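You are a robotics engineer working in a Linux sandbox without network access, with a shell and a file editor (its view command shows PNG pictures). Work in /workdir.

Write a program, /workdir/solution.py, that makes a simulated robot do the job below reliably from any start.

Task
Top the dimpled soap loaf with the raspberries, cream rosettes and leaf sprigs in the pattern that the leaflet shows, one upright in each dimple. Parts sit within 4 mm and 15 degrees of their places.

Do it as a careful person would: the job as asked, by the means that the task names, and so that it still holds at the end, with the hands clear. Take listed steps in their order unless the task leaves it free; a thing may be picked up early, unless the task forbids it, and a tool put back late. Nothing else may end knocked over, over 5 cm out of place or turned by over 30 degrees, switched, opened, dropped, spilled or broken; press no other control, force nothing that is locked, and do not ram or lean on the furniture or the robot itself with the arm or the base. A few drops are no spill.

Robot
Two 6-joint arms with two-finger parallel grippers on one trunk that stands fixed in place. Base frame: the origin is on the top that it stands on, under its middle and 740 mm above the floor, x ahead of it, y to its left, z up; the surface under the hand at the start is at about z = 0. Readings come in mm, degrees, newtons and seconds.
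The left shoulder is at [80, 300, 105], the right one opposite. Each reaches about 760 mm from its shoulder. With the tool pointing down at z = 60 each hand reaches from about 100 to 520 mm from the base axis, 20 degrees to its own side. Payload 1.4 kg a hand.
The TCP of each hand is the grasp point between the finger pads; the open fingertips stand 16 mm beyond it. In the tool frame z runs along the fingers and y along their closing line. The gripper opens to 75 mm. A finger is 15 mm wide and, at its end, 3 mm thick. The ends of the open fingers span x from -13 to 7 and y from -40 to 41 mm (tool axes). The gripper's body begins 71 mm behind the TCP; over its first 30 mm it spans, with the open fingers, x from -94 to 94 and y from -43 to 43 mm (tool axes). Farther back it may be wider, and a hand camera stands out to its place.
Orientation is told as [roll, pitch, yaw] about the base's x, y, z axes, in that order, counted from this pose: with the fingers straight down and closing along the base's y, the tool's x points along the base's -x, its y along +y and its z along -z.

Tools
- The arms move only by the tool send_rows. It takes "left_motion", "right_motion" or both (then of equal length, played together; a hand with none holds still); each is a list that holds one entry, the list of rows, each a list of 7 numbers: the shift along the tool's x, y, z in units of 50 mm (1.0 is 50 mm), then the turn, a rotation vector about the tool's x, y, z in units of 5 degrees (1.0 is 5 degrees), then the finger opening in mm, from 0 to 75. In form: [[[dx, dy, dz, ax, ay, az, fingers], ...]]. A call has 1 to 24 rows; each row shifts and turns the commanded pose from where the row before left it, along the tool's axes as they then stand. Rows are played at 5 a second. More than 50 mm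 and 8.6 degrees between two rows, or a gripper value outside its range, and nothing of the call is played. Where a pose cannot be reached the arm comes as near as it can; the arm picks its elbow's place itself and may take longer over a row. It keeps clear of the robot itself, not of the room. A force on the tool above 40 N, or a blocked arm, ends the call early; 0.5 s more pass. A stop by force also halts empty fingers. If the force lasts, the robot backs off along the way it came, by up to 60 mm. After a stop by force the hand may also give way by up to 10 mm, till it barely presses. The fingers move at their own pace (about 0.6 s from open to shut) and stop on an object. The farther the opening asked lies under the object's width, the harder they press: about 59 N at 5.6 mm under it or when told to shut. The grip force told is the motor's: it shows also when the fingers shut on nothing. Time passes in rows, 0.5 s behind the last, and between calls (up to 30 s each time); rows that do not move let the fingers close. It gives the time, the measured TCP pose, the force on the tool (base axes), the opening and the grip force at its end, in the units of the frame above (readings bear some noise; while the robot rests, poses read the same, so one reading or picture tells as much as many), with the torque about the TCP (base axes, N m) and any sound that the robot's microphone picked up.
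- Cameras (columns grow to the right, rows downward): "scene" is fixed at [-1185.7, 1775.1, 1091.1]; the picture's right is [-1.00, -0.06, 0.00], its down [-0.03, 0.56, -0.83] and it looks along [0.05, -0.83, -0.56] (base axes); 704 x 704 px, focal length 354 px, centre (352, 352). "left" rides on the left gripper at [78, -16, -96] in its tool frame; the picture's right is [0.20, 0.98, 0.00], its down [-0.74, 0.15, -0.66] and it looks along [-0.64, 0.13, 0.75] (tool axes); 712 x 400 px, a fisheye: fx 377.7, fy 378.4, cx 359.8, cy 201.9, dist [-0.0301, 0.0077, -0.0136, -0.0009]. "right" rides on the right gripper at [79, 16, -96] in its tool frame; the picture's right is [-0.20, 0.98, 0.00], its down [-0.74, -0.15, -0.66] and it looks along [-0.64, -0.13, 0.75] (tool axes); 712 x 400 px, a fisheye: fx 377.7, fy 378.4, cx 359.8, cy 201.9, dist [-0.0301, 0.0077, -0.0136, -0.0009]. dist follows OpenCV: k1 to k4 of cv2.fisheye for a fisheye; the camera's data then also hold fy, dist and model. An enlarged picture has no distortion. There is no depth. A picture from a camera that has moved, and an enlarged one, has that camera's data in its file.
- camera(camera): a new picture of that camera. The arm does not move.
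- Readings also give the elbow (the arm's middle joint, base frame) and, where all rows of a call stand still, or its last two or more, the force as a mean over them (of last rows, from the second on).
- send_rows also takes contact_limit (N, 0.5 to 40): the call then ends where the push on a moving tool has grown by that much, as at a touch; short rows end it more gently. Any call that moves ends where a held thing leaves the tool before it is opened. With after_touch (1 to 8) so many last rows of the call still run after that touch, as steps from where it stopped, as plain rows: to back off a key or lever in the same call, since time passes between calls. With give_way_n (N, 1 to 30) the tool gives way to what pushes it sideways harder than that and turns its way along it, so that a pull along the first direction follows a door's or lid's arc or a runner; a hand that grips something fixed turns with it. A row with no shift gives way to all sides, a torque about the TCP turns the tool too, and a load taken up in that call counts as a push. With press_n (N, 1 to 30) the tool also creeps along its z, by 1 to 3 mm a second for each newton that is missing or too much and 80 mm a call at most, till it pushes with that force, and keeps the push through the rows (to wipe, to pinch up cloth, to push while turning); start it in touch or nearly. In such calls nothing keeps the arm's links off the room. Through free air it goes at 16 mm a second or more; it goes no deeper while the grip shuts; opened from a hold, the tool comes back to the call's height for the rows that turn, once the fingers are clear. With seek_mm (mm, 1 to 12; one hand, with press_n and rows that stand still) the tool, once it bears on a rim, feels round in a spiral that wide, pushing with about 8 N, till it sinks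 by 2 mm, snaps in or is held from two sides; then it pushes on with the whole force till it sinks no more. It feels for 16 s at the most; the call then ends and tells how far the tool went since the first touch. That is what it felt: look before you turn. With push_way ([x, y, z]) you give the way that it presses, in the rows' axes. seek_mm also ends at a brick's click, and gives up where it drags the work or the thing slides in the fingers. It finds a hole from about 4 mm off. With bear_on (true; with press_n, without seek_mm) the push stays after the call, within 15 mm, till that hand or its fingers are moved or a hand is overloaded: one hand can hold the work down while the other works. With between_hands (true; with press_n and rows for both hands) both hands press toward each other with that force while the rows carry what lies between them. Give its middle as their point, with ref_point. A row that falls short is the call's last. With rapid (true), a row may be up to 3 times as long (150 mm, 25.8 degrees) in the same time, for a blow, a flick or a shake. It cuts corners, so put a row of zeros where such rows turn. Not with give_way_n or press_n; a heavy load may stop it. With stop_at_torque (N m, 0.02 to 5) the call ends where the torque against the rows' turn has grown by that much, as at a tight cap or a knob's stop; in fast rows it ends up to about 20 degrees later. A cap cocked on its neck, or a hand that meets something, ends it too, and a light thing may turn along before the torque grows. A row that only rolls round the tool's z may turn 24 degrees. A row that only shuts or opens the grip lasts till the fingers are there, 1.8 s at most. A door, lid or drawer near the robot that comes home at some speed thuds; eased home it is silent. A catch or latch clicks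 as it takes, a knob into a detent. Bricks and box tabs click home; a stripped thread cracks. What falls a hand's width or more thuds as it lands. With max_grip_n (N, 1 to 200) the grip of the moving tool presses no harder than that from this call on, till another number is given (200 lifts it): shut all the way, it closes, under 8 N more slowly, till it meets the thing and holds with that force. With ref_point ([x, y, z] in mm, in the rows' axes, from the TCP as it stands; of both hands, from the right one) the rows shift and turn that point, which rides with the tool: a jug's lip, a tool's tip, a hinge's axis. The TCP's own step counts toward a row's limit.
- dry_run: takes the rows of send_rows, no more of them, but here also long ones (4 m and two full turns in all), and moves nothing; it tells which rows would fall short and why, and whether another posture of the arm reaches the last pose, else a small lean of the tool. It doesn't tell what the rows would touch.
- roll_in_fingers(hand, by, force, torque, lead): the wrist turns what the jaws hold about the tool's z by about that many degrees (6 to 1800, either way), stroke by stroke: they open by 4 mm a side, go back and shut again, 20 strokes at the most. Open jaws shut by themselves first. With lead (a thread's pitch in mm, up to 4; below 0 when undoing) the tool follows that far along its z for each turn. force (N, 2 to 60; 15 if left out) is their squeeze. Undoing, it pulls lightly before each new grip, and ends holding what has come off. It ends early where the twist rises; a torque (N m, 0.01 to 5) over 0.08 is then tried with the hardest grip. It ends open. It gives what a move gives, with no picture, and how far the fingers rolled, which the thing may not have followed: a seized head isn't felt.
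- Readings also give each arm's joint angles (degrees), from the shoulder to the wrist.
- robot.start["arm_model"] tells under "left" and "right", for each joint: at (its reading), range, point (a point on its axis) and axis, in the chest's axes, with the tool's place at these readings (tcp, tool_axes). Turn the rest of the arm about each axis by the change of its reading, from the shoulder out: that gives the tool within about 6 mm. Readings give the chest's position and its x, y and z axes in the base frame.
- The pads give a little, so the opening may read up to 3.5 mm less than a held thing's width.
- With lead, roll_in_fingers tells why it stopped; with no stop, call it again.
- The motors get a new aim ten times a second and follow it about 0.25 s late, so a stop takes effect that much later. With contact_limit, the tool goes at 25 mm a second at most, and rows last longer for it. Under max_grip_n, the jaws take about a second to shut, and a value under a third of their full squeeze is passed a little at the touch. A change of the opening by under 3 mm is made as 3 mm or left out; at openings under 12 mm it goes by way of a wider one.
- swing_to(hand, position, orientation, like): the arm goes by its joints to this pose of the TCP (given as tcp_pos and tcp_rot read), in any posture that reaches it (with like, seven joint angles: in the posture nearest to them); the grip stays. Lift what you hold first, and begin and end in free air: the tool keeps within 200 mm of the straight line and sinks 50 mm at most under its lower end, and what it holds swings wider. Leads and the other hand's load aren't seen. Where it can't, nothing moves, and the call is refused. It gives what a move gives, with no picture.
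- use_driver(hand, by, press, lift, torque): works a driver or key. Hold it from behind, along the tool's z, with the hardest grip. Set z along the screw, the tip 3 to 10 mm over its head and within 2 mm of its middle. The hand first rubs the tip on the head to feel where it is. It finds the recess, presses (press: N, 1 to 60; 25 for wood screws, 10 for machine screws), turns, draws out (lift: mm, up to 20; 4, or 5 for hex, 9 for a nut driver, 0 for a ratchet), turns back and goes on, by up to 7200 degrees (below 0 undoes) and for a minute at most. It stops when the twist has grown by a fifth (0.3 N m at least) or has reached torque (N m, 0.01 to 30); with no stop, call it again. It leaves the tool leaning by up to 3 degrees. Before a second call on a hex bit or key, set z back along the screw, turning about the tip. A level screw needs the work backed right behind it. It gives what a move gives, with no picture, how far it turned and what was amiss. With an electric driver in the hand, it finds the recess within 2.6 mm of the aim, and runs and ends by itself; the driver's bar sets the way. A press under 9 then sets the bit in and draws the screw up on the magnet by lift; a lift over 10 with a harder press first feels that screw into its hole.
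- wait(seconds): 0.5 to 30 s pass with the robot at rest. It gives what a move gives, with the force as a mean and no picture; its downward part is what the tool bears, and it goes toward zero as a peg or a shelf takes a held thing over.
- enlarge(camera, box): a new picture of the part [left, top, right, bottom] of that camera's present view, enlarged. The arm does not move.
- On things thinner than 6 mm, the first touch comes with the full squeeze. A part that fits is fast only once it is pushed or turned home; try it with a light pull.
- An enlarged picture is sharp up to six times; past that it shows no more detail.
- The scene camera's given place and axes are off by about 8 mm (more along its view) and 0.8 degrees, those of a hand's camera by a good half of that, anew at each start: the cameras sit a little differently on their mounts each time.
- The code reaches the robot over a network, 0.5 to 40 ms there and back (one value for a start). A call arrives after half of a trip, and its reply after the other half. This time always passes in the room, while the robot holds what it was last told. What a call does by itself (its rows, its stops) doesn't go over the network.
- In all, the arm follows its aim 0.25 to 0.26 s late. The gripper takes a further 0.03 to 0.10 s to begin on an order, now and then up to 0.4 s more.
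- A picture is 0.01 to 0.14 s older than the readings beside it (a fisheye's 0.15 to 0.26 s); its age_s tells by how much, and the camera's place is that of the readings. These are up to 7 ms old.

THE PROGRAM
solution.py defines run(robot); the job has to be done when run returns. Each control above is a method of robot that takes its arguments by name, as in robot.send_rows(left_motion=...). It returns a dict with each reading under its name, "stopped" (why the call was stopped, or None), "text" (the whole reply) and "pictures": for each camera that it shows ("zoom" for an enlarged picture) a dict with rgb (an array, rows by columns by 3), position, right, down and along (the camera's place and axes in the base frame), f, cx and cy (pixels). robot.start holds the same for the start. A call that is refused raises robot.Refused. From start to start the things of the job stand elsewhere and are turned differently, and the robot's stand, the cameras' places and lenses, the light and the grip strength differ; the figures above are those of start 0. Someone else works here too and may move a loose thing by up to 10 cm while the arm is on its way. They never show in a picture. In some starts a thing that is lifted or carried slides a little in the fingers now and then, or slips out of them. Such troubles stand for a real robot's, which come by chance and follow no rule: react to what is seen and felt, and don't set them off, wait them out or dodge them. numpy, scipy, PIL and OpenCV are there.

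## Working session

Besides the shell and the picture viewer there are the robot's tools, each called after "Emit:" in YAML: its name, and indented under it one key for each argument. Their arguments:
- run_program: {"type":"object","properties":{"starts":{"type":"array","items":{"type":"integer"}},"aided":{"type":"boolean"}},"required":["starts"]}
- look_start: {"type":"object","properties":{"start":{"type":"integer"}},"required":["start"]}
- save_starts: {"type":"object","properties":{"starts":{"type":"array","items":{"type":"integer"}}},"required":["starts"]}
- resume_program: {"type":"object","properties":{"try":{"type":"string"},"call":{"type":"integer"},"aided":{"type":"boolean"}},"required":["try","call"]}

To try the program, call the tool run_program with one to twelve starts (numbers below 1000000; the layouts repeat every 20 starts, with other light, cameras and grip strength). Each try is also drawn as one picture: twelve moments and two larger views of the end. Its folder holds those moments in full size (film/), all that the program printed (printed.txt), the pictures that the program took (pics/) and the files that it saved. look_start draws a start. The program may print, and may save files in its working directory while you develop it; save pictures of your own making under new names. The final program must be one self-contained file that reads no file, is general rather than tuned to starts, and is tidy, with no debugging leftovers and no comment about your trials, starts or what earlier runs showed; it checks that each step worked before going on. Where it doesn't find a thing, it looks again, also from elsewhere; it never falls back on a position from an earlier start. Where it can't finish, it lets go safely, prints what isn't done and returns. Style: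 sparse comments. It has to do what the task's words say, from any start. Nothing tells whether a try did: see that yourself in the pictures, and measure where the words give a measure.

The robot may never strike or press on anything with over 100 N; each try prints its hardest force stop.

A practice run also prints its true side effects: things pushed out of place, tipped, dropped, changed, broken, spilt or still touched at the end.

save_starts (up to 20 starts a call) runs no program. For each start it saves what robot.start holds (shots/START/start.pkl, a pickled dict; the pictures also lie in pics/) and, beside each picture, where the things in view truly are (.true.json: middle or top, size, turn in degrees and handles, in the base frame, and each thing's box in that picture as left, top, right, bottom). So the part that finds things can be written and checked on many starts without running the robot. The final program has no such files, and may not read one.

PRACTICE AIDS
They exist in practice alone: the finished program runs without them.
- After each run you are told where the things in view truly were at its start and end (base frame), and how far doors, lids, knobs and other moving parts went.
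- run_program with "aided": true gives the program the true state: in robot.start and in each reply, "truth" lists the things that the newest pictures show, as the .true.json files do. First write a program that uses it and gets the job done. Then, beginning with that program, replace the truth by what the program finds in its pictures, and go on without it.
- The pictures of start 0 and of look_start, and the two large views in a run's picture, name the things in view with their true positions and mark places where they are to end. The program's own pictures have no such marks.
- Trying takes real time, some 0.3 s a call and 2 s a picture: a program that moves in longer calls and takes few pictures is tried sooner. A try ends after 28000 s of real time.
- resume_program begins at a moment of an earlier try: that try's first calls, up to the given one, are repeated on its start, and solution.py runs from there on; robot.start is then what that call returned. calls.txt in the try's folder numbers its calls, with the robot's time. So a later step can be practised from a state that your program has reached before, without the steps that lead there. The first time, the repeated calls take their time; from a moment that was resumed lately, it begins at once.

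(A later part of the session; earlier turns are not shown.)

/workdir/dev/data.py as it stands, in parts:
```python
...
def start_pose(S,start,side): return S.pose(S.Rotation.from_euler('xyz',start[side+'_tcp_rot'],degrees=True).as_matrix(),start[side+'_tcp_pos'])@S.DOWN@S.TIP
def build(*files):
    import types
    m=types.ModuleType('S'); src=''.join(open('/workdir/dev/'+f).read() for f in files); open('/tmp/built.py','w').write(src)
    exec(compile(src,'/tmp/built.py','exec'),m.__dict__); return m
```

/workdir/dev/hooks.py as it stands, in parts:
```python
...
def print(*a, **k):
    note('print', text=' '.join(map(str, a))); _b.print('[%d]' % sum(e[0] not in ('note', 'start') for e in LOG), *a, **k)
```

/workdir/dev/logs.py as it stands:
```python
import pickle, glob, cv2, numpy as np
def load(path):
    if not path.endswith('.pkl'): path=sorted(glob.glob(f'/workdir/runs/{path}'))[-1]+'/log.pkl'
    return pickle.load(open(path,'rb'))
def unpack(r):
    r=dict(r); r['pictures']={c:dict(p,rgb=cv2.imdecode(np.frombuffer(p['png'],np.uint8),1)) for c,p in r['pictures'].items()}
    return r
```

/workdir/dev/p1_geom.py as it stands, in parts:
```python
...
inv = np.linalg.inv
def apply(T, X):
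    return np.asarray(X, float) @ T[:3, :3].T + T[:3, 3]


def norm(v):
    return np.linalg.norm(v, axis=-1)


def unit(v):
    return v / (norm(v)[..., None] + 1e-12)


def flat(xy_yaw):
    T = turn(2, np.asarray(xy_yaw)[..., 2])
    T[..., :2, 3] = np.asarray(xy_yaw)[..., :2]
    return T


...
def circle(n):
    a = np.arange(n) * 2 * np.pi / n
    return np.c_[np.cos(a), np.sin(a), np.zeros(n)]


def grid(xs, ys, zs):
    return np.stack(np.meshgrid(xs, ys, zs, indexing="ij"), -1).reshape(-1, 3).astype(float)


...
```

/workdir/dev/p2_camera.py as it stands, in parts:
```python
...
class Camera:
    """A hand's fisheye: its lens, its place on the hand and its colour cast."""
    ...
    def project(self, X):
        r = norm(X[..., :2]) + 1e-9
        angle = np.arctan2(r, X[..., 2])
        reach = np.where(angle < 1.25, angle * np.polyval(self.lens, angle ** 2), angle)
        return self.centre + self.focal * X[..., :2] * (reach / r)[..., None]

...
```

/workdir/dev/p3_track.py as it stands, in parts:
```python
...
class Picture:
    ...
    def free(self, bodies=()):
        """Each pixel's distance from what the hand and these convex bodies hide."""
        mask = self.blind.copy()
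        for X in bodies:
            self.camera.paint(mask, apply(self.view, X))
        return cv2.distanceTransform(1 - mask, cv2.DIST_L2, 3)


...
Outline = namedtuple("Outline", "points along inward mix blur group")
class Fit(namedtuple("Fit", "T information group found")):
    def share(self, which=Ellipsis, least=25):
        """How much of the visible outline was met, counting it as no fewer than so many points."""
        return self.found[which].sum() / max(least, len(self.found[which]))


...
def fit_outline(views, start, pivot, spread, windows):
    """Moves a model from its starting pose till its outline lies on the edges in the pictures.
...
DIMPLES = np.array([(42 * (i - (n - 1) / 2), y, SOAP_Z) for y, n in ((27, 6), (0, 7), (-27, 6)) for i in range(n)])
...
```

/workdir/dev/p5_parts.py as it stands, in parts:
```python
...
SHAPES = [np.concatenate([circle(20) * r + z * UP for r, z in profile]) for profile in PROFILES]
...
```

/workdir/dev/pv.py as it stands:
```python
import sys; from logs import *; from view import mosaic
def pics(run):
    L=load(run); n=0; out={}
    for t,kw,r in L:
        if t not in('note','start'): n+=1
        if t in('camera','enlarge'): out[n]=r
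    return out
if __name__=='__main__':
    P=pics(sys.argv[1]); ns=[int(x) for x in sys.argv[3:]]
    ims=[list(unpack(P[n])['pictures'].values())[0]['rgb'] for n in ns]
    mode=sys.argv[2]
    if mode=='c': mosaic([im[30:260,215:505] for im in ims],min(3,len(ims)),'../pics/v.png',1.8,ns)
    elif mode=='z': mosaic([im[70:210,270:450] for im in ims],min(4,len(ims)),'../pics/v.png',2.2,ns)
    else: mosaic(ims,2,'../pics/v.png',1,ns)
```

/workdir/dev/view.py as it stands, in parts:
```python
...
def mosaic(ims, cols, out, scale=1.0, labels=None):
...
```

```bash
cd /workdir/dev && cat > a5.py <<'EOF'
import sys; from logs import *
np.set_printoptions(precision=1,suppress=True,linewidth=190,floatmode='fixed',sign=' ')
from data import build
S=build('p1_geom.py','p2_camera.py','p3_track.py')
for path in sorted(glob.glob('/workdir/runs/'+sys.argv[1])):
    L=load(path+'/log.pkl'); n=0; print(path)
    truth=[]; loaf=None; inhand=None
    for i,(t,kw,r) in enumerate(L):
        if t not in('note','start'): n+=1
        if t in('camera','start'):
            truth=r.get('truth',[])
            for x in truth:
                if x['name'].startswith('dimpled'): loaf=x
        if t=='note' and kw=='grip':
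            if r['to']==0: w=r['w']
            else: rel=r['pose']
        if t=='note' and kw=='place': grip=r['grip']
        if t=='note' and kw=='part' and 'check_grip' in r['where'] and r['T'] is not None: inhand=(S.inv(r['guess'])@r['T'])[:3,3]
        if t=='note' and kw=='seated':
            seat=r['seat']; H=r['hand']
            ax=-H[:3,0]*(1,1,0); ax=S.unit(ax); A=np.array([ax,np.cross(S.UP,ax),S.UP])
            meas=None if r['T'] is None else (A@(r['T'][:3,3]-seat[:3,3]))[:2]
            yaw=np.arctan2(seat[1,0],seat[0,0]); ty=loaf['yaw']*S.DEG
            if np.cos(ty-yaw)<0: ty+=np.pi
            ts=S.apply(S.flat((*loaf['centre'][:2],ty)),S.DIMPLES[r['dimple']])
            c=[x for x in truth if x['size'][0]<40 and S.norm(np.array(x['centre'])-ts)<20]
            tr=(A@(np.array(c[0]['centre'])-ts))[:2] if c else None
            relerr=A@((rel@grip)[:3,3]-seat[:3,3])
            print('%3d'%n,r['side'][0],'RWL'[r['kind']],'%2d'%r['dimple'],'w',w,'tilt %2.0f'%(np.arccos(-H[2,2])/S.DEG),'rel',relerr,'meas',meas,'true',tr,c and (c[0]['centre'][2],c[0]['tilt']),'inh',inhand)
EOF
python a5.py '009_start[019]'; python a5.py '009_start1[36]'
```

```text
/workdir/runs/009_start0
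106 r R  6 w 19.9 tilt 25 rel [ 1.1  1.0  2.6] meas [-0.6 -0.3] true [-0.3 -0.5] (83.0, 0) inh [ 0.4 -0.0 -0.0]
123 l R  1 w 18.7 tilt 25 rel [-0.7 -0.6  3.2] meas [ 6.6  0.9] true [ 2.5  0.6] (85.0, 18) inh [-0.3 -0.1  0.7]
139 l R 14 w 19.5 tilt 24 rel [-0.3  0.1  3.9] meas [ 5.0 -0.2] true [ 2.3  0.5] (85.0, 14) inh [-0.0  0.0 -0.2]
156 l R  8 w 18.7 tilt 17 rel [-0.9  0.5  3.9] meas [ 4.7 -0.2] true [ 1.7 -0.1] (85.0, 14) inh [ 1.0 -0.1  0.6]
172 l R  4 w 18.1 tilt 11 rel [-1.5  0.5  2.4] meas None true [ 3.1  0.3] (86.0, 12) inh [ 1.0 -0.1  0.6]
191 l R 10 w 17.0 tilt 10 rel [-0.5  0.3 -1.2] meas [ 5.0  0.1] true [ 1.9  0.5] (85.0, 14) inh [ 0.1 -0.0 -0.0]
210 l R 17 w 18.5 tilt  9 rel [ 0.1 -0.1  0.3] meas [ 4.0 -0.6] true [ 2.2  0.1] (85.0, 14) inh [ 0.2 -0.1  0.4]
229 l R 12 w 18.3 tilt 10 rel [-1.2 -0.3 -1.0] meas [ 4.7  0.1] true [ 1.8  0.2] (85.0, 13) inh [ 1.2 -0.1  1.3]
247 r W 18 w 19.7 tilt 10 rel [ 0.1  0.7  1.1] meas [ 0.7  0.2] true [ 1.0  0.7] (84.0, 0) inh [-0.2 -0.0  0.5]
265 r W 11 w 20.4 tilt 11 rel [ 0.6  0.1  1.4] meas [-0.1 -0.6] true [ 0.5 -0.5] (84.0, 0) inh [-0.1  0.0 -0.2]
282 r W  3 w 19.5 tilt 10 rel [-0.7  0.1  0.5] meas [-0.4 -1.4] true [ 0.1 -0.7] (84.0, 0) inh [-0.3 -0.1  0.8]
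297 r W 15 w 20.4 tilt 11 rel [ 0.4 -0.1  2.9] meas [ 0.2 -0.4] true [-0.0 -0.7] (84.0, 0) inh [ 0.3  0.0 -0.3]
313 r W  7 w 19.3 tilt 10 rel [ 0.2  0.7  0.2] meas [ 1.6  0.1] true [ 2.4 -0.5] (84.0, 0) inh [ 1.0 -0.0  1.5]
328 r W  0 w 20.4 tilt 10 rel [-0.6  1.0  2.2] meas [-0.2 -0.1] true [-0.2 -1.2] (84.0, 0) inh [ 0.5 -0.0  0.5]
344 r L  5 w 19.9 tilt 10 rel [ 0.1  0.2  1.3] meas None true [-0.0 -0.5] (86.0, 0) inh [ 0.9 -0.1  1.6]
361 r L 16 w 18.9 tilt  9 rel [ 0.7  0.2  0.7] meas [ 1.2 -1.0] true None [] inh [-0.2 -0.1  1.0]
376 r L  9 w 19.9 tilt 10 rel [ 0.2  1.0  2.5] meas None true None [] inh [-0.1  0.0  0.1]
393 r L  2 w 18.9 tilt 10 rel [-0.6  1.6  1.6] meas None true None [] inh [-0.3  0.0  0.1]
411 r L 13 w 18.9 tilt  9 rel [-0.0 -0.4  0.5] meas None true None [] inh [-0.4 -0.0  0.5]
/workdir/runs/009_start1
110 l R  6 w 20.0 tilt 10 rel [-0.1  0.4 -0.3] meas [ 4.6 -0.1] true [ 1.2 -1.1] (85.0, 17) inh [ 0.9 -0.0  1.3]
126 l R 14 w 18.7 tilt  9 rel [ 0.8 -0.6  2.3] meas [ 2.2 -0.4] true [-0.1 -1.2] (85.0, 12) inh [-0.5  0.1  0.2]
145 l R  1 w 19.8 tilt 10 rel [-2.5 -0.7  2.2] meas [ 2.3 -0.2] true [ 2.0 -0.3] (83.0, 0) inh [ 1.1 -0.0  0.3]
171 l R  8 w 19.8 tilt 10 rel [-0.6 -0.7  0.7] meas [ 3.1  0.3] true [ 0.7  0.5] (85.0, 12) inh [ 0.3 -0.1 -0.6]
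190 l R 17 w 17.3 tilt 10 rel [-3.3  0.1  5.3] meas [ 2.8 -0.1] true [ 2.0 -0.6] (83.0, 0) inh [ 0.5 -0.0  0.2]
208 l R 10 w 18.7 tilt 10 rel [ 0.7 -0.2  0.0] meas [ 4.0  0.2] true [ 2.6 -0.3] (85.0, 14) inh [ 0.7 -0.0  0.7]
237 l R  4 w 18.7 tilt 10 rel [ 0.3 -0.7  1.4] meas [ 3.8 -0.1] true [ 2.1  0.3] (85.0, 13) inh [ 0.0  0.1  1.0]
256 l R 12 w 19.2 tilt 10 rel [-1.0  0.7  1.7] meas [ 2.0  1.0] true [ 1.9  0.8] (83.0, 0) inh [ 0.4  0.0  1.1]
273 r W 11 w 20.6 tilt 10 rel [ 0.2 -0.8  1.1] meas [ 0.3 -0.7] true [-0.4 -1.2] (84.0, 0) inh [ 1.0 -0.0  1.0]
291 r W  3 w 20.2 tilt 11 rel [-1.1 -0.2  0.9] meas [ 1.4  0.3] true [-0.0  0.2] (84.0, 0) inh [ 0.7  0.0  1.2]
309 r W 18 w 19.2 tilt 11 rel [ 0.2  0.1  2.1] meas [ 0.6  0.2] true [ 0.8  0.7] (84.0, 0) inh [ 0.1 -0.0  0.0]
337 r W  0 w 20.2 tilt 10 rel [-0.3 -0.5  2.9] meas [ 1.0  0.3] true [ 1.4  0.5] (84.0, 0) inh [ 1.8  0.0  0.8]
355 r W  7 w 19.5 tilt 11 rel [ 0.1 -0.6  2.4] meas [ 1.2  1.3] true [ 0.9  0.9] (84.0, 0) inh [ 0.6  0.1  0.4]
374 r W 15 w 18.9 tilt 10 rel [-1.3  2.3 -1.3] meas [ 3.7  0.8] true [ 1.3  0.5] (86.0, 14) inh [ 0.8  0.0  0.6]
394 r L  5 w 18.7 tilt 17 rel [ 0.4 -0.9  2.6] meas None true None [] inh [ 0.1 -0.0  0.4]
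412 r L  2 w 20.3 tilt 11 rel [ 0.6  0.4  2.3] meas None true None [] inh [ 0.9  0.0  1.2]
429 r L  9 w 18.9 tilt 11 rel [ 1.0 -0.9  2.0] meas [ 2.0 -1.1] true [-0.9 -0.4] (87.0, 12) inh [-0.9 -0.1 -0.6]
447 r L 16 w 19.8 tilt 10 rel [-0.5 -0.8  0.4] meas [ 0.6 -1.6] true None [] inh [-0.2 -0.2  0.4]
464 r L 13 w 19.8 tilt 10 rel [-0.2 -0.3  1.2] meas [ 0.3 -0.2] true None [] inh [-0.1 -0.1  0.2]
/workdir/runs/009_start9
108 l R  6 w 20.0 tilt 17 rel [ 1.1 -0.1  3.1] meas [-0.7 -0.6] true [-1.0  0.2] (83.0, 0) inh [ 0.4  0.0  0.7]
126 l R  1 w 20.0 tilt 10 rel [-0.1 -0.7  1.7] meas [ 0.4 -0.1] true [-0.2 -0.2] (83.0, 0) inh [-0.2  0.1  0.8]
142 l R 14 w 18.9 tilt 17 rel [ 0.7  0.6  2.1] meas [-1.0 -0.1] true [-1.6 -0.1] (83.0, 0) inh [-0.6  0.0 -0.2]
159 l R  8 w 19.6 tilt 11 rel [-0.6 -0.0 -0.2] meas [ 0.9 -0.4] true [-0.3 -0.4] (83.0, 0) inh [ 0.1  0.0  0.4]
176 l R 10 w 18.9 tilt 11 rel [ 0.2  0.5  0.7] meas [ 0.8  0.5] true [-0.4 -0.3] (83.0, 0) inh [-0.1  0.0  0.2]
191 l R  4 w 20.0 tilt 10 rel [ 0.1 -0.8  2.3] meas [ 1.0 -0.2] true [ 0.2  0.0] (83.0, 0) inh [ 0.1  0.0 -0.0]
209 l R 17 w 18.9 tilt 10 rel [-0.2  0.4  0.7] meas [ 1.2  0.7] true [ 0.2  1.1] (83.0, 0) inh [ 0.4 -0.1  0.3]
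225 l R 12 w 20.4 tilt 10 rel [-0.2 -0.5  2.8] meas [ 1.7  0.5] true [ 0.7 -0.7] (83.0, 0) inh [ 0.1 -0.0  0.4]
/workdir/runs/009_start13
121 l R  6 w 19.8 tilt 18 rel [-0.4 -0.3  1.3] meas [-0.8  0.7] true [-1.4  0.5] (83.0, 0) inh [-0.0 -0.0 -0.1]
138 l R  1 w 18.9 tilt 11 rel [-1.3  2.3  2.4] meas [ 2.5  0.7] true [ 2.5  0.4] (83.0, 0) inh [ 1.0  0.0  1.0]
158 l R  4 w 19.2 tilt 12 rel [-0.2 -0.5 -0.1] meas [ 6.3  0.1] true [ 4.5 -1.2] (86.0, 9) inh [ 1.1  0.0  0.9]
174 l R  8 w 18.9 tilt 10 rel [-0.2  1.2  2.6] meas [ 1.8  0.3] true [ 1.4 -0.7] (83.0, 0) inh [ 0.1 -0.0  0.2]
194 l R 14 w 17.7 tilt 11 rel [-0.5 -0.7 -1.3] meas [ 1.8 -0.6] true [ 1.2 -1.3] (83.0, 0) inh [-0.1  0.0 -0.3]
213 l R 12 w 17.1 tilt 11 rel [-1.3 -0.4 -0.7] meas [ 3.6  0.3] true [ 2.2 -1.2] (85.0, 12) inh [ 0.0 -0.0 -0.2]
230 l R 10 w 19.5 tilt 10 rel [ 0.7  0.5  3.1] meas [ 1.9  0.2] true [ 1.3 -0.8] (83.0, 0) inh [ 0.3  0.0  0.2]
249 l R 17 w 18.6 tilt 11 rel [-0.0 -0.5  1.9] meas [ 1.3 -0.4] true [ 1.9 -1.5] (83.0, 0) inh [ 1.1 -0.1  0.0]
269 r W 18 w 20.7 tilt 11 rel [ 1.2  2.1  1.8] meas [ 2.0  1.4] true [-0.5  0.9] (84.0, 0) inh [ 1.0  0.1  0.5]
287 r W 11 w 20.1 tilt 10 rel [ 0.3  0.2 -0.5] meas [ 1.0 -1.1] true [-0.0  0.4] (84.0, 0) inh [ 1.0 -0.1  1.4]
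305 r W 15 w 19.8 tilt 10 rel [ 0.6 -1.0  0.5] meas [ 0.9 -0.5] true [ 0.6 -0.2] (84.0, 0) inh [ 0.8  0.1  1.3]
322 r W  3 w 20.4 tilt 10 rel [ 0.6  0.3  0.8] meas [ 1.2 -0.4] true [ 0.4  0.7] (84.0, 0) inh [ 0.4 -0.1  1.1]
341 r W  7 w 20.4 tilt 10 rel [-0.3  0.2  0.0] meas [ 1.1 -0.1] true [ 1.0  0.2] (84.0, 0) inh [ 0.9 -0.0  0.7]
358 r W  0 w 20.4 tilt 10 rel [-0.2 -0.7  0.6] meas [ 0.3  0.4] true [ 0.6  0.9] (84.0, 0) inh [ 0.9  0.0  0.7]
377 r L  5 w 20.1 tilt 10 rel [-0.0  0.4  0.5] meas [ 0.6  0.1] true [-2.5  0.4] (86.0, 0) inh [ 0.1 -0.0  0.6]
395 r L 16 w 19.2 tilt 10 rel [ 0.5  1.0 -1.1] meas None true None [] inh [-0.1 -0.2  1.4]
414 r L  9 w 19.5 tilt 10 rel [-0.6 -1.1  0.1] meas [ 1.2 -0.8] true [-2.2  0.1] (86.0, 0) inh [ 0.6 -0.1  1.1]
433 r L  2 w 20.1 tilt 11 rel [ 0.4 -0.2  1.3] meas [ 2.4 -0.7] true None [] inh [ 0.9 -0.1  1.0]
449 r L 13 w 20.1 tilt 10 rel [-0.2 -0.7  2.4] meas [ 2.4 -1.7] true None [] inh [ 0.3  0.0  0.8]
/workdir/runs/009_start16
 95 l R  6 w 19.9 tilt 17 rel [-0.4 -1.1  1.2] meas [-0.9 -0.8] true [-2.1  0.1] (83.0, 0) inh [ 0.7 -0.0  1.5]
111 l R  1 w 20.2 tilt 10 rel [-0.6  0.7  1.2] meas [-1.1 -0.2] true [-2.3 -0.2] (83.0, 0) inh [-0.2 -0.0  0.2]
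129 l R 14 w 18.9 tilt 10 rel [ 1.0 -1.0  2.4] meas [ 0.0 -0.3] true [-0.4  0.4] (83.0, 0) inh [-0.3 -0.0 -0.0]
148 l R  8 w 18.8 tilt 11 rel [ 0.8 -0.3 -0.0] meas [ 2.5 -0.6] true [ 1.3 -0.6] (83.0, 0) inh [ 0.2  0.1  1.1]
164 l R  4 w 18.8 tilt 10 rel [ 0.5 -2.5  1.0] meas [ 1.5  0.2] true [ 0.2  0.4] (83.0, 0) inh [ 0.2  0.0  0.2]
182 l R 10 w 17.4 tilt 11 rel [ 0.3  0.1  1.8] meas [ 3.5 -0.8] true [ 0.8 -0.6] (85.0, 12) inh [ 0.8 -0.1  0.4]
197 l R 17 w 19.9 tilt 10 rel [-0.0  0.9  1.0] meas [-1.2  0.1] true [-2.3 -0.0] (83.0, 0) inh [ 0.2  0.0  0.7]
215 l R 12 w 19.7 tilt 10 rel [-1.1 -0.9  1.6] meas [-0.8 -0.3] true [-1.6 -0.1] (83.0, 0) inh [ 0.0  0.0  0.9]
233 r W 18 w 19.7 tilt 17 rel [-0.4  0.3  2.9] meas [ 5.0 -1.0] true [ 0.2  1.5] (85.0, 11) inh [-1.4  0.0  0.0]
251 r W 11 w 19.7 tilt 10 rel [-1.7  0.7  0.7] meas [ 2.3 -1.2] true [ 0.1  0.1] (85.0, 12) inh [ 1.1  0.0  1.1]
270 r W  3 w 19.3 tilt 10 rel [-0.8 -0.7  1.8] meas [ 3.2 -0.4] true [ 0.4  0.2] (86.0, 12) inh [ 1.6  0.1  1.0]
287 r W 15 w 20.0 tilt 10 rel [ 0.0  1.0  1.2] meas [ 2.0 -0.7] true [ 1.0 -0.3] (84.0, 0) inh [ 0.4 -0.0  1.0]
305 r W  7 w 19.5 tilt 10 rel [-0.5  0.9  0.4] meas [ 0.9 -0.4] true [ 1.3  0.4] (84.0, 0) inh [ 0.7 -0.0  1.5]
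323 r W  0 w 20.4 tilt 11 rel [-1.2  0.0  0.3] meas [ 0.3 -1.0] true [ 0.3 -0.0] (84.0, 0) inh [ 1.1  0.0  0.9]
341 r L  5 w 18.9 tilt 11 rel [-0.0  0.7  1.5] meas [ 1.2 -1.1] true [-1.7 -0.3] (86.0, 0) inh [ 0.1 -0.0  1.2]
359 r L 16 w 19.7 tilt 10 rel [ 0.5  0.1  1.4] meas [ 3.1 -1.1] true None [] inh [ 1.1 -0.1  1.6]
377 r L  9 w 19.6 tilt 10 rel [-0.3  0.0  0.8] meas [ 1.5 -0.9] true [-1.0 -0.2] (86.0, 0) inh [ 0.4 -0.0  0.5]
393 r L  2 w 20.0 tilt 10 rel [ 0.2 -0.4  2.3] meas [ 3.0 -1.5] true None [] inh [ 1.2 -0.0  1.2]
411 r L 13 w 19.7 tilt 10 rel [ 0.0 -0.9  0.0] meas None true None [] inh [-0.6 -0.0 -0.1]
```

```bash
cd /workdir/dev && python - <<'EOF'
from logs import *; from view import mosaic
ims=[];lab=[]
for run,ks in (('009_start0',(1,5,9,16)),('009_start1',(0,6,8,17))):
    L=load(run); n=0; hov=[]
    for i,(t,kw,r) in enumerate(L):
        if t not in('note','start'): n+=1
        if t=='note' and kw=='look' and r['where'].endswith('pick'): hov.append((n,L[i-1][2]))
    for k in ks:
        ims.append(list(unpack(hov[k][1])['pictures'].values())[0]['rgb']); lab.append(f'{run} {hov[k][0]}')
mosaic(ims,2,'../pics/v.png',1,lab)
EOF
```

```text
(no output)
```

View /workdir/pics/v.png

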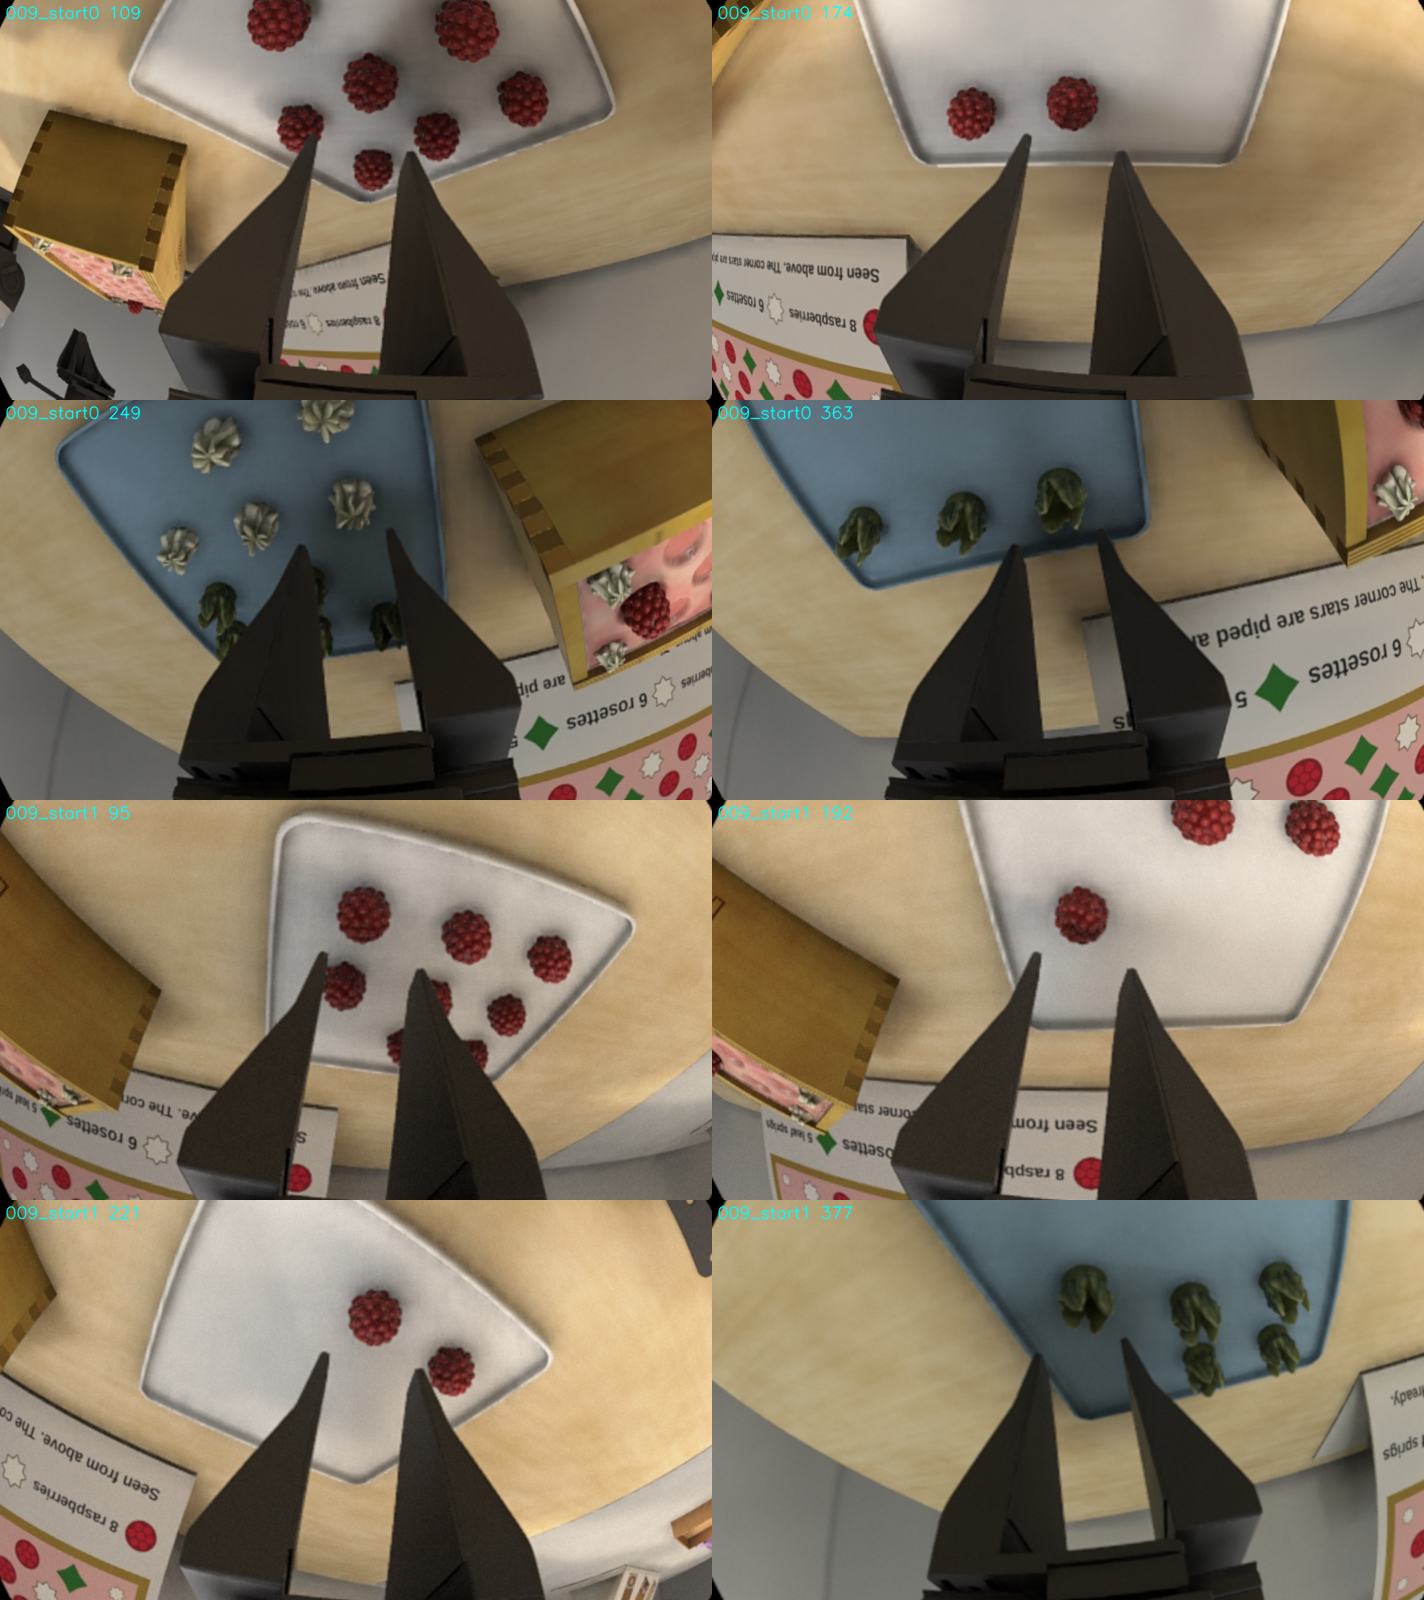

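```bash
cd /workdir/dev && cat > lib.py <<'EOF'
from logs import *
from data import build, start_pose
import copy, os
np.set_printoptions(precision=1,suppress=True,linewidth=190,floatmode='fixed',sign=' ')
def looks(S, path):
    """every picture of a run as a dict with a lazily built Picture"""
    L=load(path+'/log.pkl'); start=unpack(L[0][2]); n=0; out=[]; known={}
    cams={s:S.Camera(start['pictures'][s],start_pose(S,start,s)) for s in('left','right')}
    for i,(t,kw,r) in enumerate(L):
        if t not in('note','start'): n+=1
        if t in('camera','start'):
            for x in r.get('truth') or []:
                if x['size'][0]>60: known[x['name']]=x
        if t=='note' and kw=='look':
            d=dict(r,n=n,i=i,reply=L[i-1][2],truth=L[i-1][2].get('truth'),known=dict(known),run=os.path.basename(path),start=start,after=[])
            def pic(d=d):
                c=copy.copy(cams[d['side']]); c.mount=d['mount']; c.cast=d['cast']
                d['rgb']=unpack(d['reply'])['pictures'][d['side']]['rgb']
                return S.Picture(c,d['rgb'],d['w'],d['pose'])
            d['pic']=pic; out.append(d)
        elif t=='note' and out: out[-1]['after'].append((kw,r))
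    for d in out:
        for k,v in known.items(): d['known'].setdefault(k,v)
    return out
def runs(*pats): return [p for pat in pats for p in sorted(glob.glob('/workdir/runs/'+pat))]
def draw(rgb,pic,X,col=(0,255,255)):
    for u in pic.project(X): cv2.circle(rgb,tuple(np.round(u*16).astype(int)),8,col,-1,cv2.LINE_AA,4)
EOF
cat > b1.py <<'EOF'
import sys; from lib import *
S=build('p1_geom.py','p2_camera.py','p3_track.py','p4_calib.py','p5_parts.py')
from functools import partial
from itertools import product
def tray_outline(half,picture,T,window,zfar=10.,znear=1.,blur=0.5):
    pieces,eye=[],(S.inv(T)@picture.eye)[:3,3]
    for axis,sign in product((0,1),(-1,1)):
        way,along=sign*np.eye(3)[axis],np.eye(3)[1-axis]
        z=znear if sign*eye[axis]>half[axis] else zfar
        for t in np.linspace(12-half[1-axis],half[1-axis]-12,36):
            pieces.append((way*half[axis]+t*along+z*S.UP,along,-way,-5*(S.YELLOW),blur,axis*2+(sign>0)))
    return S.Outline(*map(np.array,zip(*pieces)))
if __name__=='__main__':
  for path in runs(*sys.argv[1:]):
    print(path)
    for d in looks(S,path):
        if not d['where'].endswith('pick') or d['pose'][2,3]>80: continue
        p=d['pic']()
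        x=min((v for k,v in d['known'].items() if 'tray' in k),key=lambda v:S.norm(v['centre']-d['pose'][:3,3]))
        half=np.array(x['size'][:2])/2; T=S.flat((*x['centre'][:2],x['yaw']*S.DEG))
        bodies=[S.apply(P,S.SHAPES[k]*1.15) for k,P in d['scene']['loose']]+[S.apply(d['scene']['loaf'],S.grid((-167,167),(-55,55),(0,84)))]
        fit=S.fit_outline([(p,p.free(bodies),partial(tray_outline,half,p))],T,p.hand,np.r_[10,10,10,[0.01]*3],(10,7,5,3,2,1.5))
        tip=(S.inv(fit.T)@p.hand); cov=S.inv(fit.information+np.diag(np.r_[10,10,10,[0.01]*3]**-2.)); R=p.hand[:3,:3]
        sz=np.sqrt((R@cov[:3,:3]@R.T)[2,2])
        w=[r['w'] for k,r in d['after'] if k=='grip' and r['to']==0]
        print(d['n'],d['side'][0],x['name'][:4],x['size'],'dz %.1f +-%.2f'%(tip[2,3]-p.hand[2,3],sz),'tilt',fit.T[:2,2]/S.DEG,'share %.2f'%fit.share(),[int(fit.found[fit.group==g].sum()) for g in range(4)],w)
EOF
python b1.py '009_start[019]' '009_start1[36]'
```

```text
/workdir/runs/009_start0
92 r rasp [170.0, 170.0, 11.0] dz -4.1 +-1.64 tilt [ 0.3 -0.0] share 0.32 [19, 12, 0, 0] [19.9]
109 l rasp [170.0, 170.0, 11.0] dz 0.3 +-0.26 tilt [ 0.2 -0.0] share 1.00 [15, 30, 13, 28] [18.7]
125 l rasp [170.0, 170.0, 11.0] dz 0.1 +-0.37 tilt [-0.4 -0.1] share 0.81 [11, 24, 0, 31] [19.5]
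141 l rasp [170.0, 170.0, 11.0] dz -0.2 +-0.55 tilt [-0.2 -0.2] share 0.91 [17, 29, 0, 27] [18.7]
158 l rasp [170.0, 170.0, 11.0] dz 0.1 +-0.69 tilt [-0.1 -0.5] share 0.90 [13, 18, 0, 31] [18.1]
174 l rasp [170.0, 170.0, 11.0] dz 1.1 +-0.36 tilt [-0.1 -0.3] share 0.97 [17, 21, 0, 29] [17.0]
193 l rasp [170.0, 170.0, 11.0] dz 1.8 +-0.59 tilt [-0.1 -0.4] share 0.99 [15, 19, 0, 32] [18.5]
212 l rasp [170.0, 170.0, 11.0] dz -0.9 +-0.29 tilt [-0.1  0.0] share 0.71 [21, 33, 0, 13] [18.3]
232 r rose [170.0, 210.0, 11.0] dz -0.9 +-0.92 tilt [ 0.1  0.3] share 1.00 [10, 26, 14, 25] [19.7]
249 r rose [170.0, 210.0, 11.0] dz -2.1 +-0.67 tilt [ 0.2  0.5] share 1.00 [23, 33, 8, 7] [20.4]
267 r rose [170.0, 210.0, 11.0] dz -1.5 +-0.34 tilt [ 0.2  0.3] share 1.00 [24, 23, 5, 19] [19.5]
284 r rose [170.0, 210.0, 11.0] dz 3.0 +-5.76 tilt [ 0.0  0.0] share 0.31 [0, 0, 0, 20] [20.4]
299 r rose [170.0, 210.0, 11.0] dz -2.3 +-0.48 tilt [ 0.6  0.5] share 1.00 [26, 19, 23, 16] [19.3]
315 r rose [170.0, 210.0, 11.0] dz -2.0 +-0.81 tilt [ 0.3  0.4] share 1.00 [34, 11, 34, 7] [20.4]
330 r rose [170.0, 210.0, 11.0] dz -1.3 +-0.34 tilt [-0.1  0.1] share 1.00 [17, 31, 0, 13] [19.9]
346 r rose [170.0, 210.0, 11.0] dz 0.0 +-0.66 tilt [-0.3  0.1] share 1.00 [10, 26, 0, 22] [18.9]
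363 r rose [170.0, 210.0, 11.0] dz -1.7 +-0.71 tilt [-0.3 -0.1] share 1.00 [11, 21, 0, 29] [19.9]
378 r rose [170.0, 210.0, 11.0] dz -0.7 +-0.33 tilt [-0.3 -0.2] share 1.00 [8, 24, 0, 27] [18.9]
395 r rose [170.0, 210.0, 11.0] dz 3.9 +-7.43 tilt [ 0.0 -0.4] share 0.62 [0, 0, 0, 31] [18.9]
/workdir/runs/009_start1
95 l rasp [170.0, 170.0, 11.0] dz -1.4 +-0.70 tilt [ 0.7 -0.5] share 0.98 [36, 30, 34, 13] [20.0]
112 l rasp [170.0, 170.0, 11.0] dz -0.8 +-0.20 tilt [ 0.5 -0.2] share 1.00 [36, 28, 0, 20] [18.7]
128 l rasp [170.0, 170.0, 11.0] dz 1.0 +-0.44 tilt [ 0.6 -0.2] share 1.00 [26, 23, 0, 30] [19.8]
147 l rasp [170.0, 170.0, 11.0] dz -0.3 +-0.48 tilt [ 0.2 -0.5] share 1.00 [34, 23, 0, 27] [18.1]
157 l rasp [170.0, 170.0, 11.0] dz 1.4 +-0.49 tilt [ 0.2 -0.4] share 1.00 [24, 13, 0, 34] [19.8]
173 l rasp [170.0, 170.0, 11.0] dz 0.5 +-0.23 tilt [ 0.3 -0.4] share 1.00 [26, 18, 0, 29] [17.3]
192 l rasp [170.0, 170.0, 11.0] dz -0.5 +-0.44 tilt [ 0.1 -0.5] share 1.00 [34, 24, 0, 28] [18.7]
211 l rasp [170.0, 170.0, 11.0] dz 0.3 +-0.65 tilt [ 0.5 -0.7] share 1.00 [20, 14, 13, 36] [19.2]
221 l rasp [170.0, 170.0, 11.0] dz -0.4 +-0.39 tilt [ 0.6 -0.8] share 1.00 [22, 30, 24, 24] [18.7]
239 l rasp [170.0, 170.0, 11.0] dz -0.0 +-0.60 tilt [ 0.5 -0.7] share 1.00 [18, 15, 14, 36] [19.2]
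259 r rose [170.0, 210.0, 11.0] dz -2.5 +-0.20 tilt [-0.1 -0.1] share 1.00 [30, 32, 0, 8] [20.6]
275 r rose [170.0, 210.0, 11.0] dz -0.6 +-0.74 tilt [ 0.4  0.2] share 1.00 [19, 31, 36, 7] [20.2]
294 r rose [170.0, 210.0, 11.0] dz -2.4 +-0.44 tilt [ 0.1 -0.1] share 0.97 [23, 35, 0, 17] [19.2]
312 r rose [170.0, 210.0, 11.0] dz -2.0 +-0.73 tilt [ 0.1  0.2] share 1.00 [7, 15, 0, 34] [19.8]
322 r rose [170.0, 210.0, 11.0] dz -1.8 +-0.59 tilt [ 0.2  0.1] share 0.99 [18, 16, 14, 25] [20.2]
339 r rose [170.0, 210.0, 11.0] dz -1.6 +-0.64 tilt [ 0.1  0.1] share 1.00 [8, 16, 0, 28] [19.5]
357 r rose [170.0, 210.0, 11.0] dz 0.9 +-0.45 tilt [ 0.1  0.1] share 1.00 [31, 26, 24, 12] [18.9]
377 r rose [170.0, 210.0, 11.0] dz -0.1 +-0.43 tilt [-0.0 -0.1] share 1.00 [21, 24, 0, 15] [18.7]
396 r rose [170.0, 210.0, 11.0] dz 0.1 +-0.20 tilt [ 0.3 -0.1] share 1.00 [20, 27, 0, 10] [20.3]
414 r rose [170.0, 210.0, 11.0] dz -1.4 +-0.50 tilt [ 0.1  0.0] share 1.00 [17, 27, 0, 20] [18.9]
431 r rose [170.0, 210.0, 11.0] dz -1.5 +-0.24 tilt [ 0.1  0.1] share 1.00 [13, 20, 0, 29] [19.8]
449 r rose [170.0, 210.0, 11.0] dz -1.0 +-0.61 tilt [ 0.0  0.2] share 1.00 [14, 19, 0, 31] [19.8]
/workdir/runs/009_start9Traceback (most recent call last):
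  File "/workdir/dev/b1.py", line 19, in <module>
    x=min((v for k,v in d['known'].items() if 'tray' in k),key=lambda v:S.norm(v['centre']-d['pose'][:3,3]))
ValueError: min() iterable argument is empty
```

```bash
cd /workdir/dev && cat > b2.py <<'EOF'
import sys; from lib import *
S=build('p1_geom.py','p2_camera.py','p3_track.py','p4_calib.py','p5_parts.py')
for path in runs(*sys.argv[1:]):
    print(path)
    for d in looks(S,path):
        if d['held'] is None: continue
        here=[r for k,r in d['after'] if k=='loaf'][0]
        if here['here'] is None: continue
        H=here['hand']; here=here['here']
        loaf=d['known']['dimpled soap loaf']
        yaw=np.arctan2(here[1,0],here[0,0]); ty=loaf['yaw']*S.DEG
        if np.cos(ty-yaw)<0: ty+=np.pi
        Ht=S.flat((*loaf['centre'][:2],ty))@S.inv(here)@H
        c=[x for x in d['truth'] if x['size'][0]<40 and S.norm(np.array(x['centre'])-Ht[:3,3])<15]
        if not c: continue
        kind,G=d['held']; c=c[0]
        est=S.apply(Ht@G,S.UP*c['size'][2]/2)
        ax=S.unit(-Ht[:3,0]*(1,1,0)); A=np.array([ax,np.cross(S.UP,ax),S.UP])
        f=[r for k,r in d['after'] if k=='part']
        print(d['n'],d['side'][0],'RWL'[kind],'w',d['w'],'z %.0f'%H[2,3],'true-est',A@(c['centre']-est),'tilt',c['tilt'],'true in hand',A@(c['centre']-Ht[:3,3]), 'fit',f and f[0]['T'] is not None and A@(f[0]['T']-f[0]['guess'])[:3,3])
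EOF
python b2.py '009_start[01]' | cut -c1-150
```

```text
/workdir/runs/009_start0
99 r R w 19.9 z 121 true-est [-1.1  0.1 -0.6] tilt 1 true in hand [-1.4  0.1  3.1] fit [ 0.3 -0.5 -0.1]
101 r R w 19.9 z 89 true-est [-0.7 -0.7  0.1] tilt 1 true in hand [-1.0 -0.7  3.8] fit [ 0.2 -0.3 -0.0]
115 l R w 18.7 z 121 true-est [ 4.7  0.8 -2.8] tilt 2 true in hand [ 4.6  0.7  1.7] fit [-0.1 -0.2  0.8]
118 l R w 18.7 z 89 true-est [ 3.9  0.7 -2.6] tilt 2 true in hand [ 3.8  0.6  1.9] fit [-0.2 -0.3  0.7]
131 l R w 19.5 z 121 true-est [ 4.4  0.8 -3.4] tilt 1 true in hand [ 5.0  0.7  1.2] fit [ 0.1  0.0 -0.1]
134 l R w 19.5 z 88 true-est [ 2.7  0.7 -2.6] tilt 0 true in hand [ 3.3  0.6  2.1] fit [-0.0  0.0 -0.2]
148 l R w 18.7 z 121 true-est [ 4.5 -0.6 -2.7] tilt 2 true in hand [ 5.7 -0.7  2.1] fit False
151 l R w 18.7 z 88 true-est [ 4.5  0.6 -2.7] tilt 2 true in hand [ 5.6  0.6  2.2] fit [ 1.0  0.0  0.6]
164 l R w 18.1 z 121 true-est [ 6.2  0.1 -5.1] tilt 2 true in hand [ 7.4 -0.0  0.1] fit False
167 l R w 18.1 z 87 true-est [ 4.6  0.5 -4.2] tilt 1 true in hand [ 5.8  0.4  1.0] fit False
183 l R w 17.0 z 121 true-est [ 3.3  0.1 -4.7] tilt 2 true in hand [ 2.6  0.1 -2.6] fit [ 0.2  0.0 -0.1]
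186 l R w 17.0 z 91 true-est [ 3.6  0.1 -4.4] tilt 1 true in hand [ 2.9  0.1 -2.4] fit [ 0.1 -0.0 -0.0]
202 l R w 18.5 z 119 true-est [ 3.9  0.5 -4.8] tilt 1 true in hand [ 3.9  0.5 -1.8] fit [ 0.4  0.1  0.4]
205 l R w 18.5 z 89 true-est [ 4.1  0.2 -3.6] tilt 1 true in hand [ 4.2  0.2 -0.6] fit [ 0.3  0.0  0.4]
221 l R w 18.3 z 120 true-est [ 3.4 -0.1 -1.9] tilt 1 true in hand [ 1.2 -0.1  0.6] fit [ 1.2  0.2  1.5]
224 l R w 18.3 z 89 true-est [ 3.4 -0.7 -2.3] tilt 1 true in hand [ 1.1 -0.7  0.2] fit [ 1.2  0.1  1.3]
241 r W w 19.7 z 121 true-est [ 0.7 -0.0 -0.1] tilt 2 true in hand [-1.3  0.0  1.8] fit [ 0.1  0.2  0.3]
243 r W w 19.7 z 90 true-est [ 0.1  0.4 -0.5] tilt 1 true in hand [-1.9  0.4  1.4] fit [-0.1 -0.2  0.5]
257 r W w 20.4 z 121 true-est [ 0.5 -0.2 -1.2] tilt 1 true in hand [ 0.5 -0.1  3.0] fit [ 0.2  0.1 -0.0]
260 r W w 20.4 z 91 true-est [ 0.1 -0.2  0.1] tilt 0 true in hand [ 0.1 -0.2  4.3] fit [-0.1  0.0 -0.2]
275 r W w 19.5 z 121 true-est [ 0.4  0.2 -0.9] tilt 2 true in hand [-0.3  0.2  2.8] fit [ 0.0 -0.0  0.3]
278 r W w 19.5 z 90 true-est [ 0.7  0.1 -0.6] tilt 2 true in hand [ 0.1  0.1  3.2] fit [-0.3 -0.2  0.8]
290 r W w 20.4 z 121 true-est [ 0.5  0.6 -0.8] tilt 2 true in hand [ 1.7  0.6  5.0] fit [ 0.1  0.1 -0.3]
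292 r W w 20.4 z 87 true-est [ 0.9  0.1 -1.0] tilt 2 true in hand [ 2.2  0.1  4.9] fit [ 0.3  0.2 -0.3]
306 r W w 19.3 z 121 true-est [ 2.5 -0.4 -0.7] tilt 1 true in hand [ 0.6 -0.4  2.0] fit [ 1.1  0.9  0.5]
308 r W w 19.3 z 90 true-est [ 2.0 -0.3 -0.7] tilt 0 true in hand [ 0.1 -0.3  2.0] fit [ 0.8  0.6  1.5]
321 r W w 20.4 z 120 true-est [ 1.0  0.2 -0.4] tilt 2 true in hand [ 1.7  0.2  4.9] fit [ 0.3  0.2  0.2]
323 r W w 20.4 z 87 true-est [ 0.2 -0.7 -1.8] tilt 2 true in hand [ 0.9 -0.7  3.6] fit [ 0.4  0.2  0.5]
337 r L w 19.9 z 121 true-est [ 0.3  0.2 -1.4] tilt 1 true in hand [-0.9  0.2  5.0] fit [ 1.1  0.1  1.1]
339 r L w 19.9 z 91 true-est [ 0.2 -0.4 -1.3] tilt 1 true in hand [-0.9 -0.4  5.1] fit [ 0.9  0.1  1.6]
406 r L w 18.9 z 89 true-est [-0.2 -0.1 -2.1] tilt 3 true in hand [-0.2 -0.1  3.4] fit False
/workdir/runs/009_start1
102 l R w 20.0 z 120 true-est [ 3.1 -0.7 -2.0] tilt 1 true in hand [ 3.0 -0.7  0.7] fit [ 1.2 -0.0  1.2]
105 l R w 20.0 z 89 true-est [ 1.7 -0.2 -1.1] tilt 1 true in hand [ 1.7 -0.2  1.6] fit [ 0.9  0.0  1.3]
118 l R w 18.7 z 121 true-est [-0.0 -0.7 -1.6] tilt 3 true in hand [ 1.0 -0.7  3.5] fit [-0.1  0.1  0.2]
121 l R w 18.7 z 89 true-est [ 0.4 -1.1 -0.7] tilt 2 true in hand [ 1.4 -1.1  4.4] fit [-0.5  0.1  0.2]
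137 l R w 19.8 z 121 true-est [ 2.6 -0.7 -2.2] tilt 3 true in hand [ 2.9 -0.7  1.4] fit [ 0.9 -0.1  1.2]
140 l R w 19.8 z 89 true-est [ 2.5 -0.4 -1.2] tilt 3 true in hand [ 2.8 -0.5  2.4] fit [ 1.1 -0.2  0.3]
163 l R w 19.8 z 120 true-est [ 3.1 -1.3 -3.2] tilt 3 true in hand [ 3.8 -1.3  1.6] fit [ 0.4 -0.1 -0.7]
166 l R w 19.8 z 88 true-est [ 2.6 -0.4 -2.9] tilt 3 true in hand [ 3.3 -0.4  1.9] fit [ 0.3 -0.1 -0.6]
182 l R w 17.1 z 121 true-est [ 4.0 -0.9 -3.9] tilt 0 true in hand [ 1.8 -0.9 -2.6] fit [ 0.7 -0.0  0.0]
185 l R w 17.1 z 89 true-est [ 4.2  0.3 -3.3] tilt 1 true in hand [ 1.9  0.3 -1.9] fit [ 0.5 -0.0  0.2]
200 l R w 18.7 z 120 true-est [ 3.0 -0.3 -1.4] tilt 2 true in hand [ 2.3 -0.4  1.6] fit [ 0.6  0.1  0.5]
203 l R w 18.7 z 89 true-est [ 3.5 -0.4 -1.1] tilt 1 true in hand [ 2.8 -0.4  1.9] fit [ 0.7  0.2  0.7]
229 l R w 18.7 z 120 true-est [ 2.7  0.1 -2.0] tilt 1 true in hand [ 1.7  0.0  0.4] fit [ 0.1 -0.0  1.2]
232 l R w 18.7 z 88 true-est [ 3.0  0.5 -1.7] tilt 0 true in hand [ 2.0  0.5  0.6] fit [ 0.1  0.0  1.0]
248 l R w 19.2 z 120 true-est [ 2.5 -0.5 -2.2] tilt 2 true in hand [ 2.5 -0.5  1.6] fit [ 0.4 -0.4  0.8]
251 l R w 19.2 z 86 true-est [ 2.8 -0.0 -1.0] tilt 1 true in hand [ 2.9 -0.0  2.9] fit [ 0.4 -0.3  1.1]
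266 r W w 20.6 z 120 true-est [-0.8 -0.5  0.6] tilt 2 true in hand [-1.1 -0.4  5.1] fit [ 1.0 -0.1  1.1]
268 r W w 20.6 z 89 true-est [-1.0 -0.4 -0.4] tilt 2 true in hand [-1.3 -0.4  4.1] fit [ 1.0 -0.1  1.0]
284 r W w 20.2 z 119 true-est [ 0.4  0.4 -0.6] tilt 0 true in hand [ 1.6  0.4  2.8] fit [ 0.6  0.1  1.0]
286 r W w 20.2 z 89 true-est [ 0.4  0.3 -0.4] tilt 0 true in hand [ 1.6  0.3  3.0] fit [ 0.7  0.0  1.2]
302 r W w 19.2 z 121 true-est [ 0.5  0.3 -1.0] tilt 0 true in hand [-0.4  0.3  1.6] fit [ 0.4 -0.3  0.2]
305 r W w 19.2 z 92 true-est [ 0.2  0.6 -1.0] tilt 1 true in hand [-0.7  0.6  1.6] fit [ 0.1 -0.1  0.0]
329 r W w 20.2 z 119 true-est [ 2.5  1.6 -0.9] tilt 0 true in hand [ 3.3  1.6  4.6] fit [ 0.1  0.1  0.7]
332 r W w 20.2 z 88 true-est [ 1.9  0.9 -1.0] tilt 0 true in hand [ 2.7  0.8  4.6] fit [ 1.3  1.2  0.8]
348 r W w 19.5 z 121 true-est [ 1.5  0.7 -1.3] tilt 1 true in hand [ 2.0  0.7  3.4] fit [ 0.5  0.1  0.4]
350 r W w 19.5 z 89 true-est [ 1.2  0.7 -0.8] tilt 1 true in hand [ 1.8  0.7  3.9] fit [ 0.6  0.1  0.4]
367 r W w 18.9 z 119 true-est [ 2.5  0.4 -1.5] tilt 0 true in hand [ 1.5  0.5  0.2] fit [ 0.9  0.4  0.6]
369 r W w 18.9 z 92 true-est [ 2.2  0.7 -2.3] tilt 0 true in hand [ 1.2  0.7 -0.6] fit [ 0.7  0.4  0.6]
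421 r L w 18.9 z 121 true-est [-2.9  0.4 -2.3] tilt 0 true in hand [-2.3  0.5  5.7] fit [-0.7  0.1 -0.5]
424 r L w 18.9 z 87 true-est [-2.7  0.1 -1.9] tilt 0 true in hand [-2.2  0.1  6.1] fit [-0.9  0.1 -0.6]
```

```bash
cd /workdir/dev && python - <<'EOF'
from pv import *
P=pics('009_start1')
g=lambda n: list(unpack(P[n])['pictures'].values())[0]['rgb']
P0=pics('009_start0'); g0=lambda n: list(unpack(P0[n])['pictures'].values())[0]['rgb']
ims=[g(95)[0:100,250:400],g(95)[80:180,520:670],g(221)[130:230,120:270],g0(249)[0:100,30:180],g0(363)[100:200,110:260],g0(363)[70:170,330:480]]
mosaic(ims,3,'../pics/v.png',3.4)
EOF
```

```text
(no output)
```

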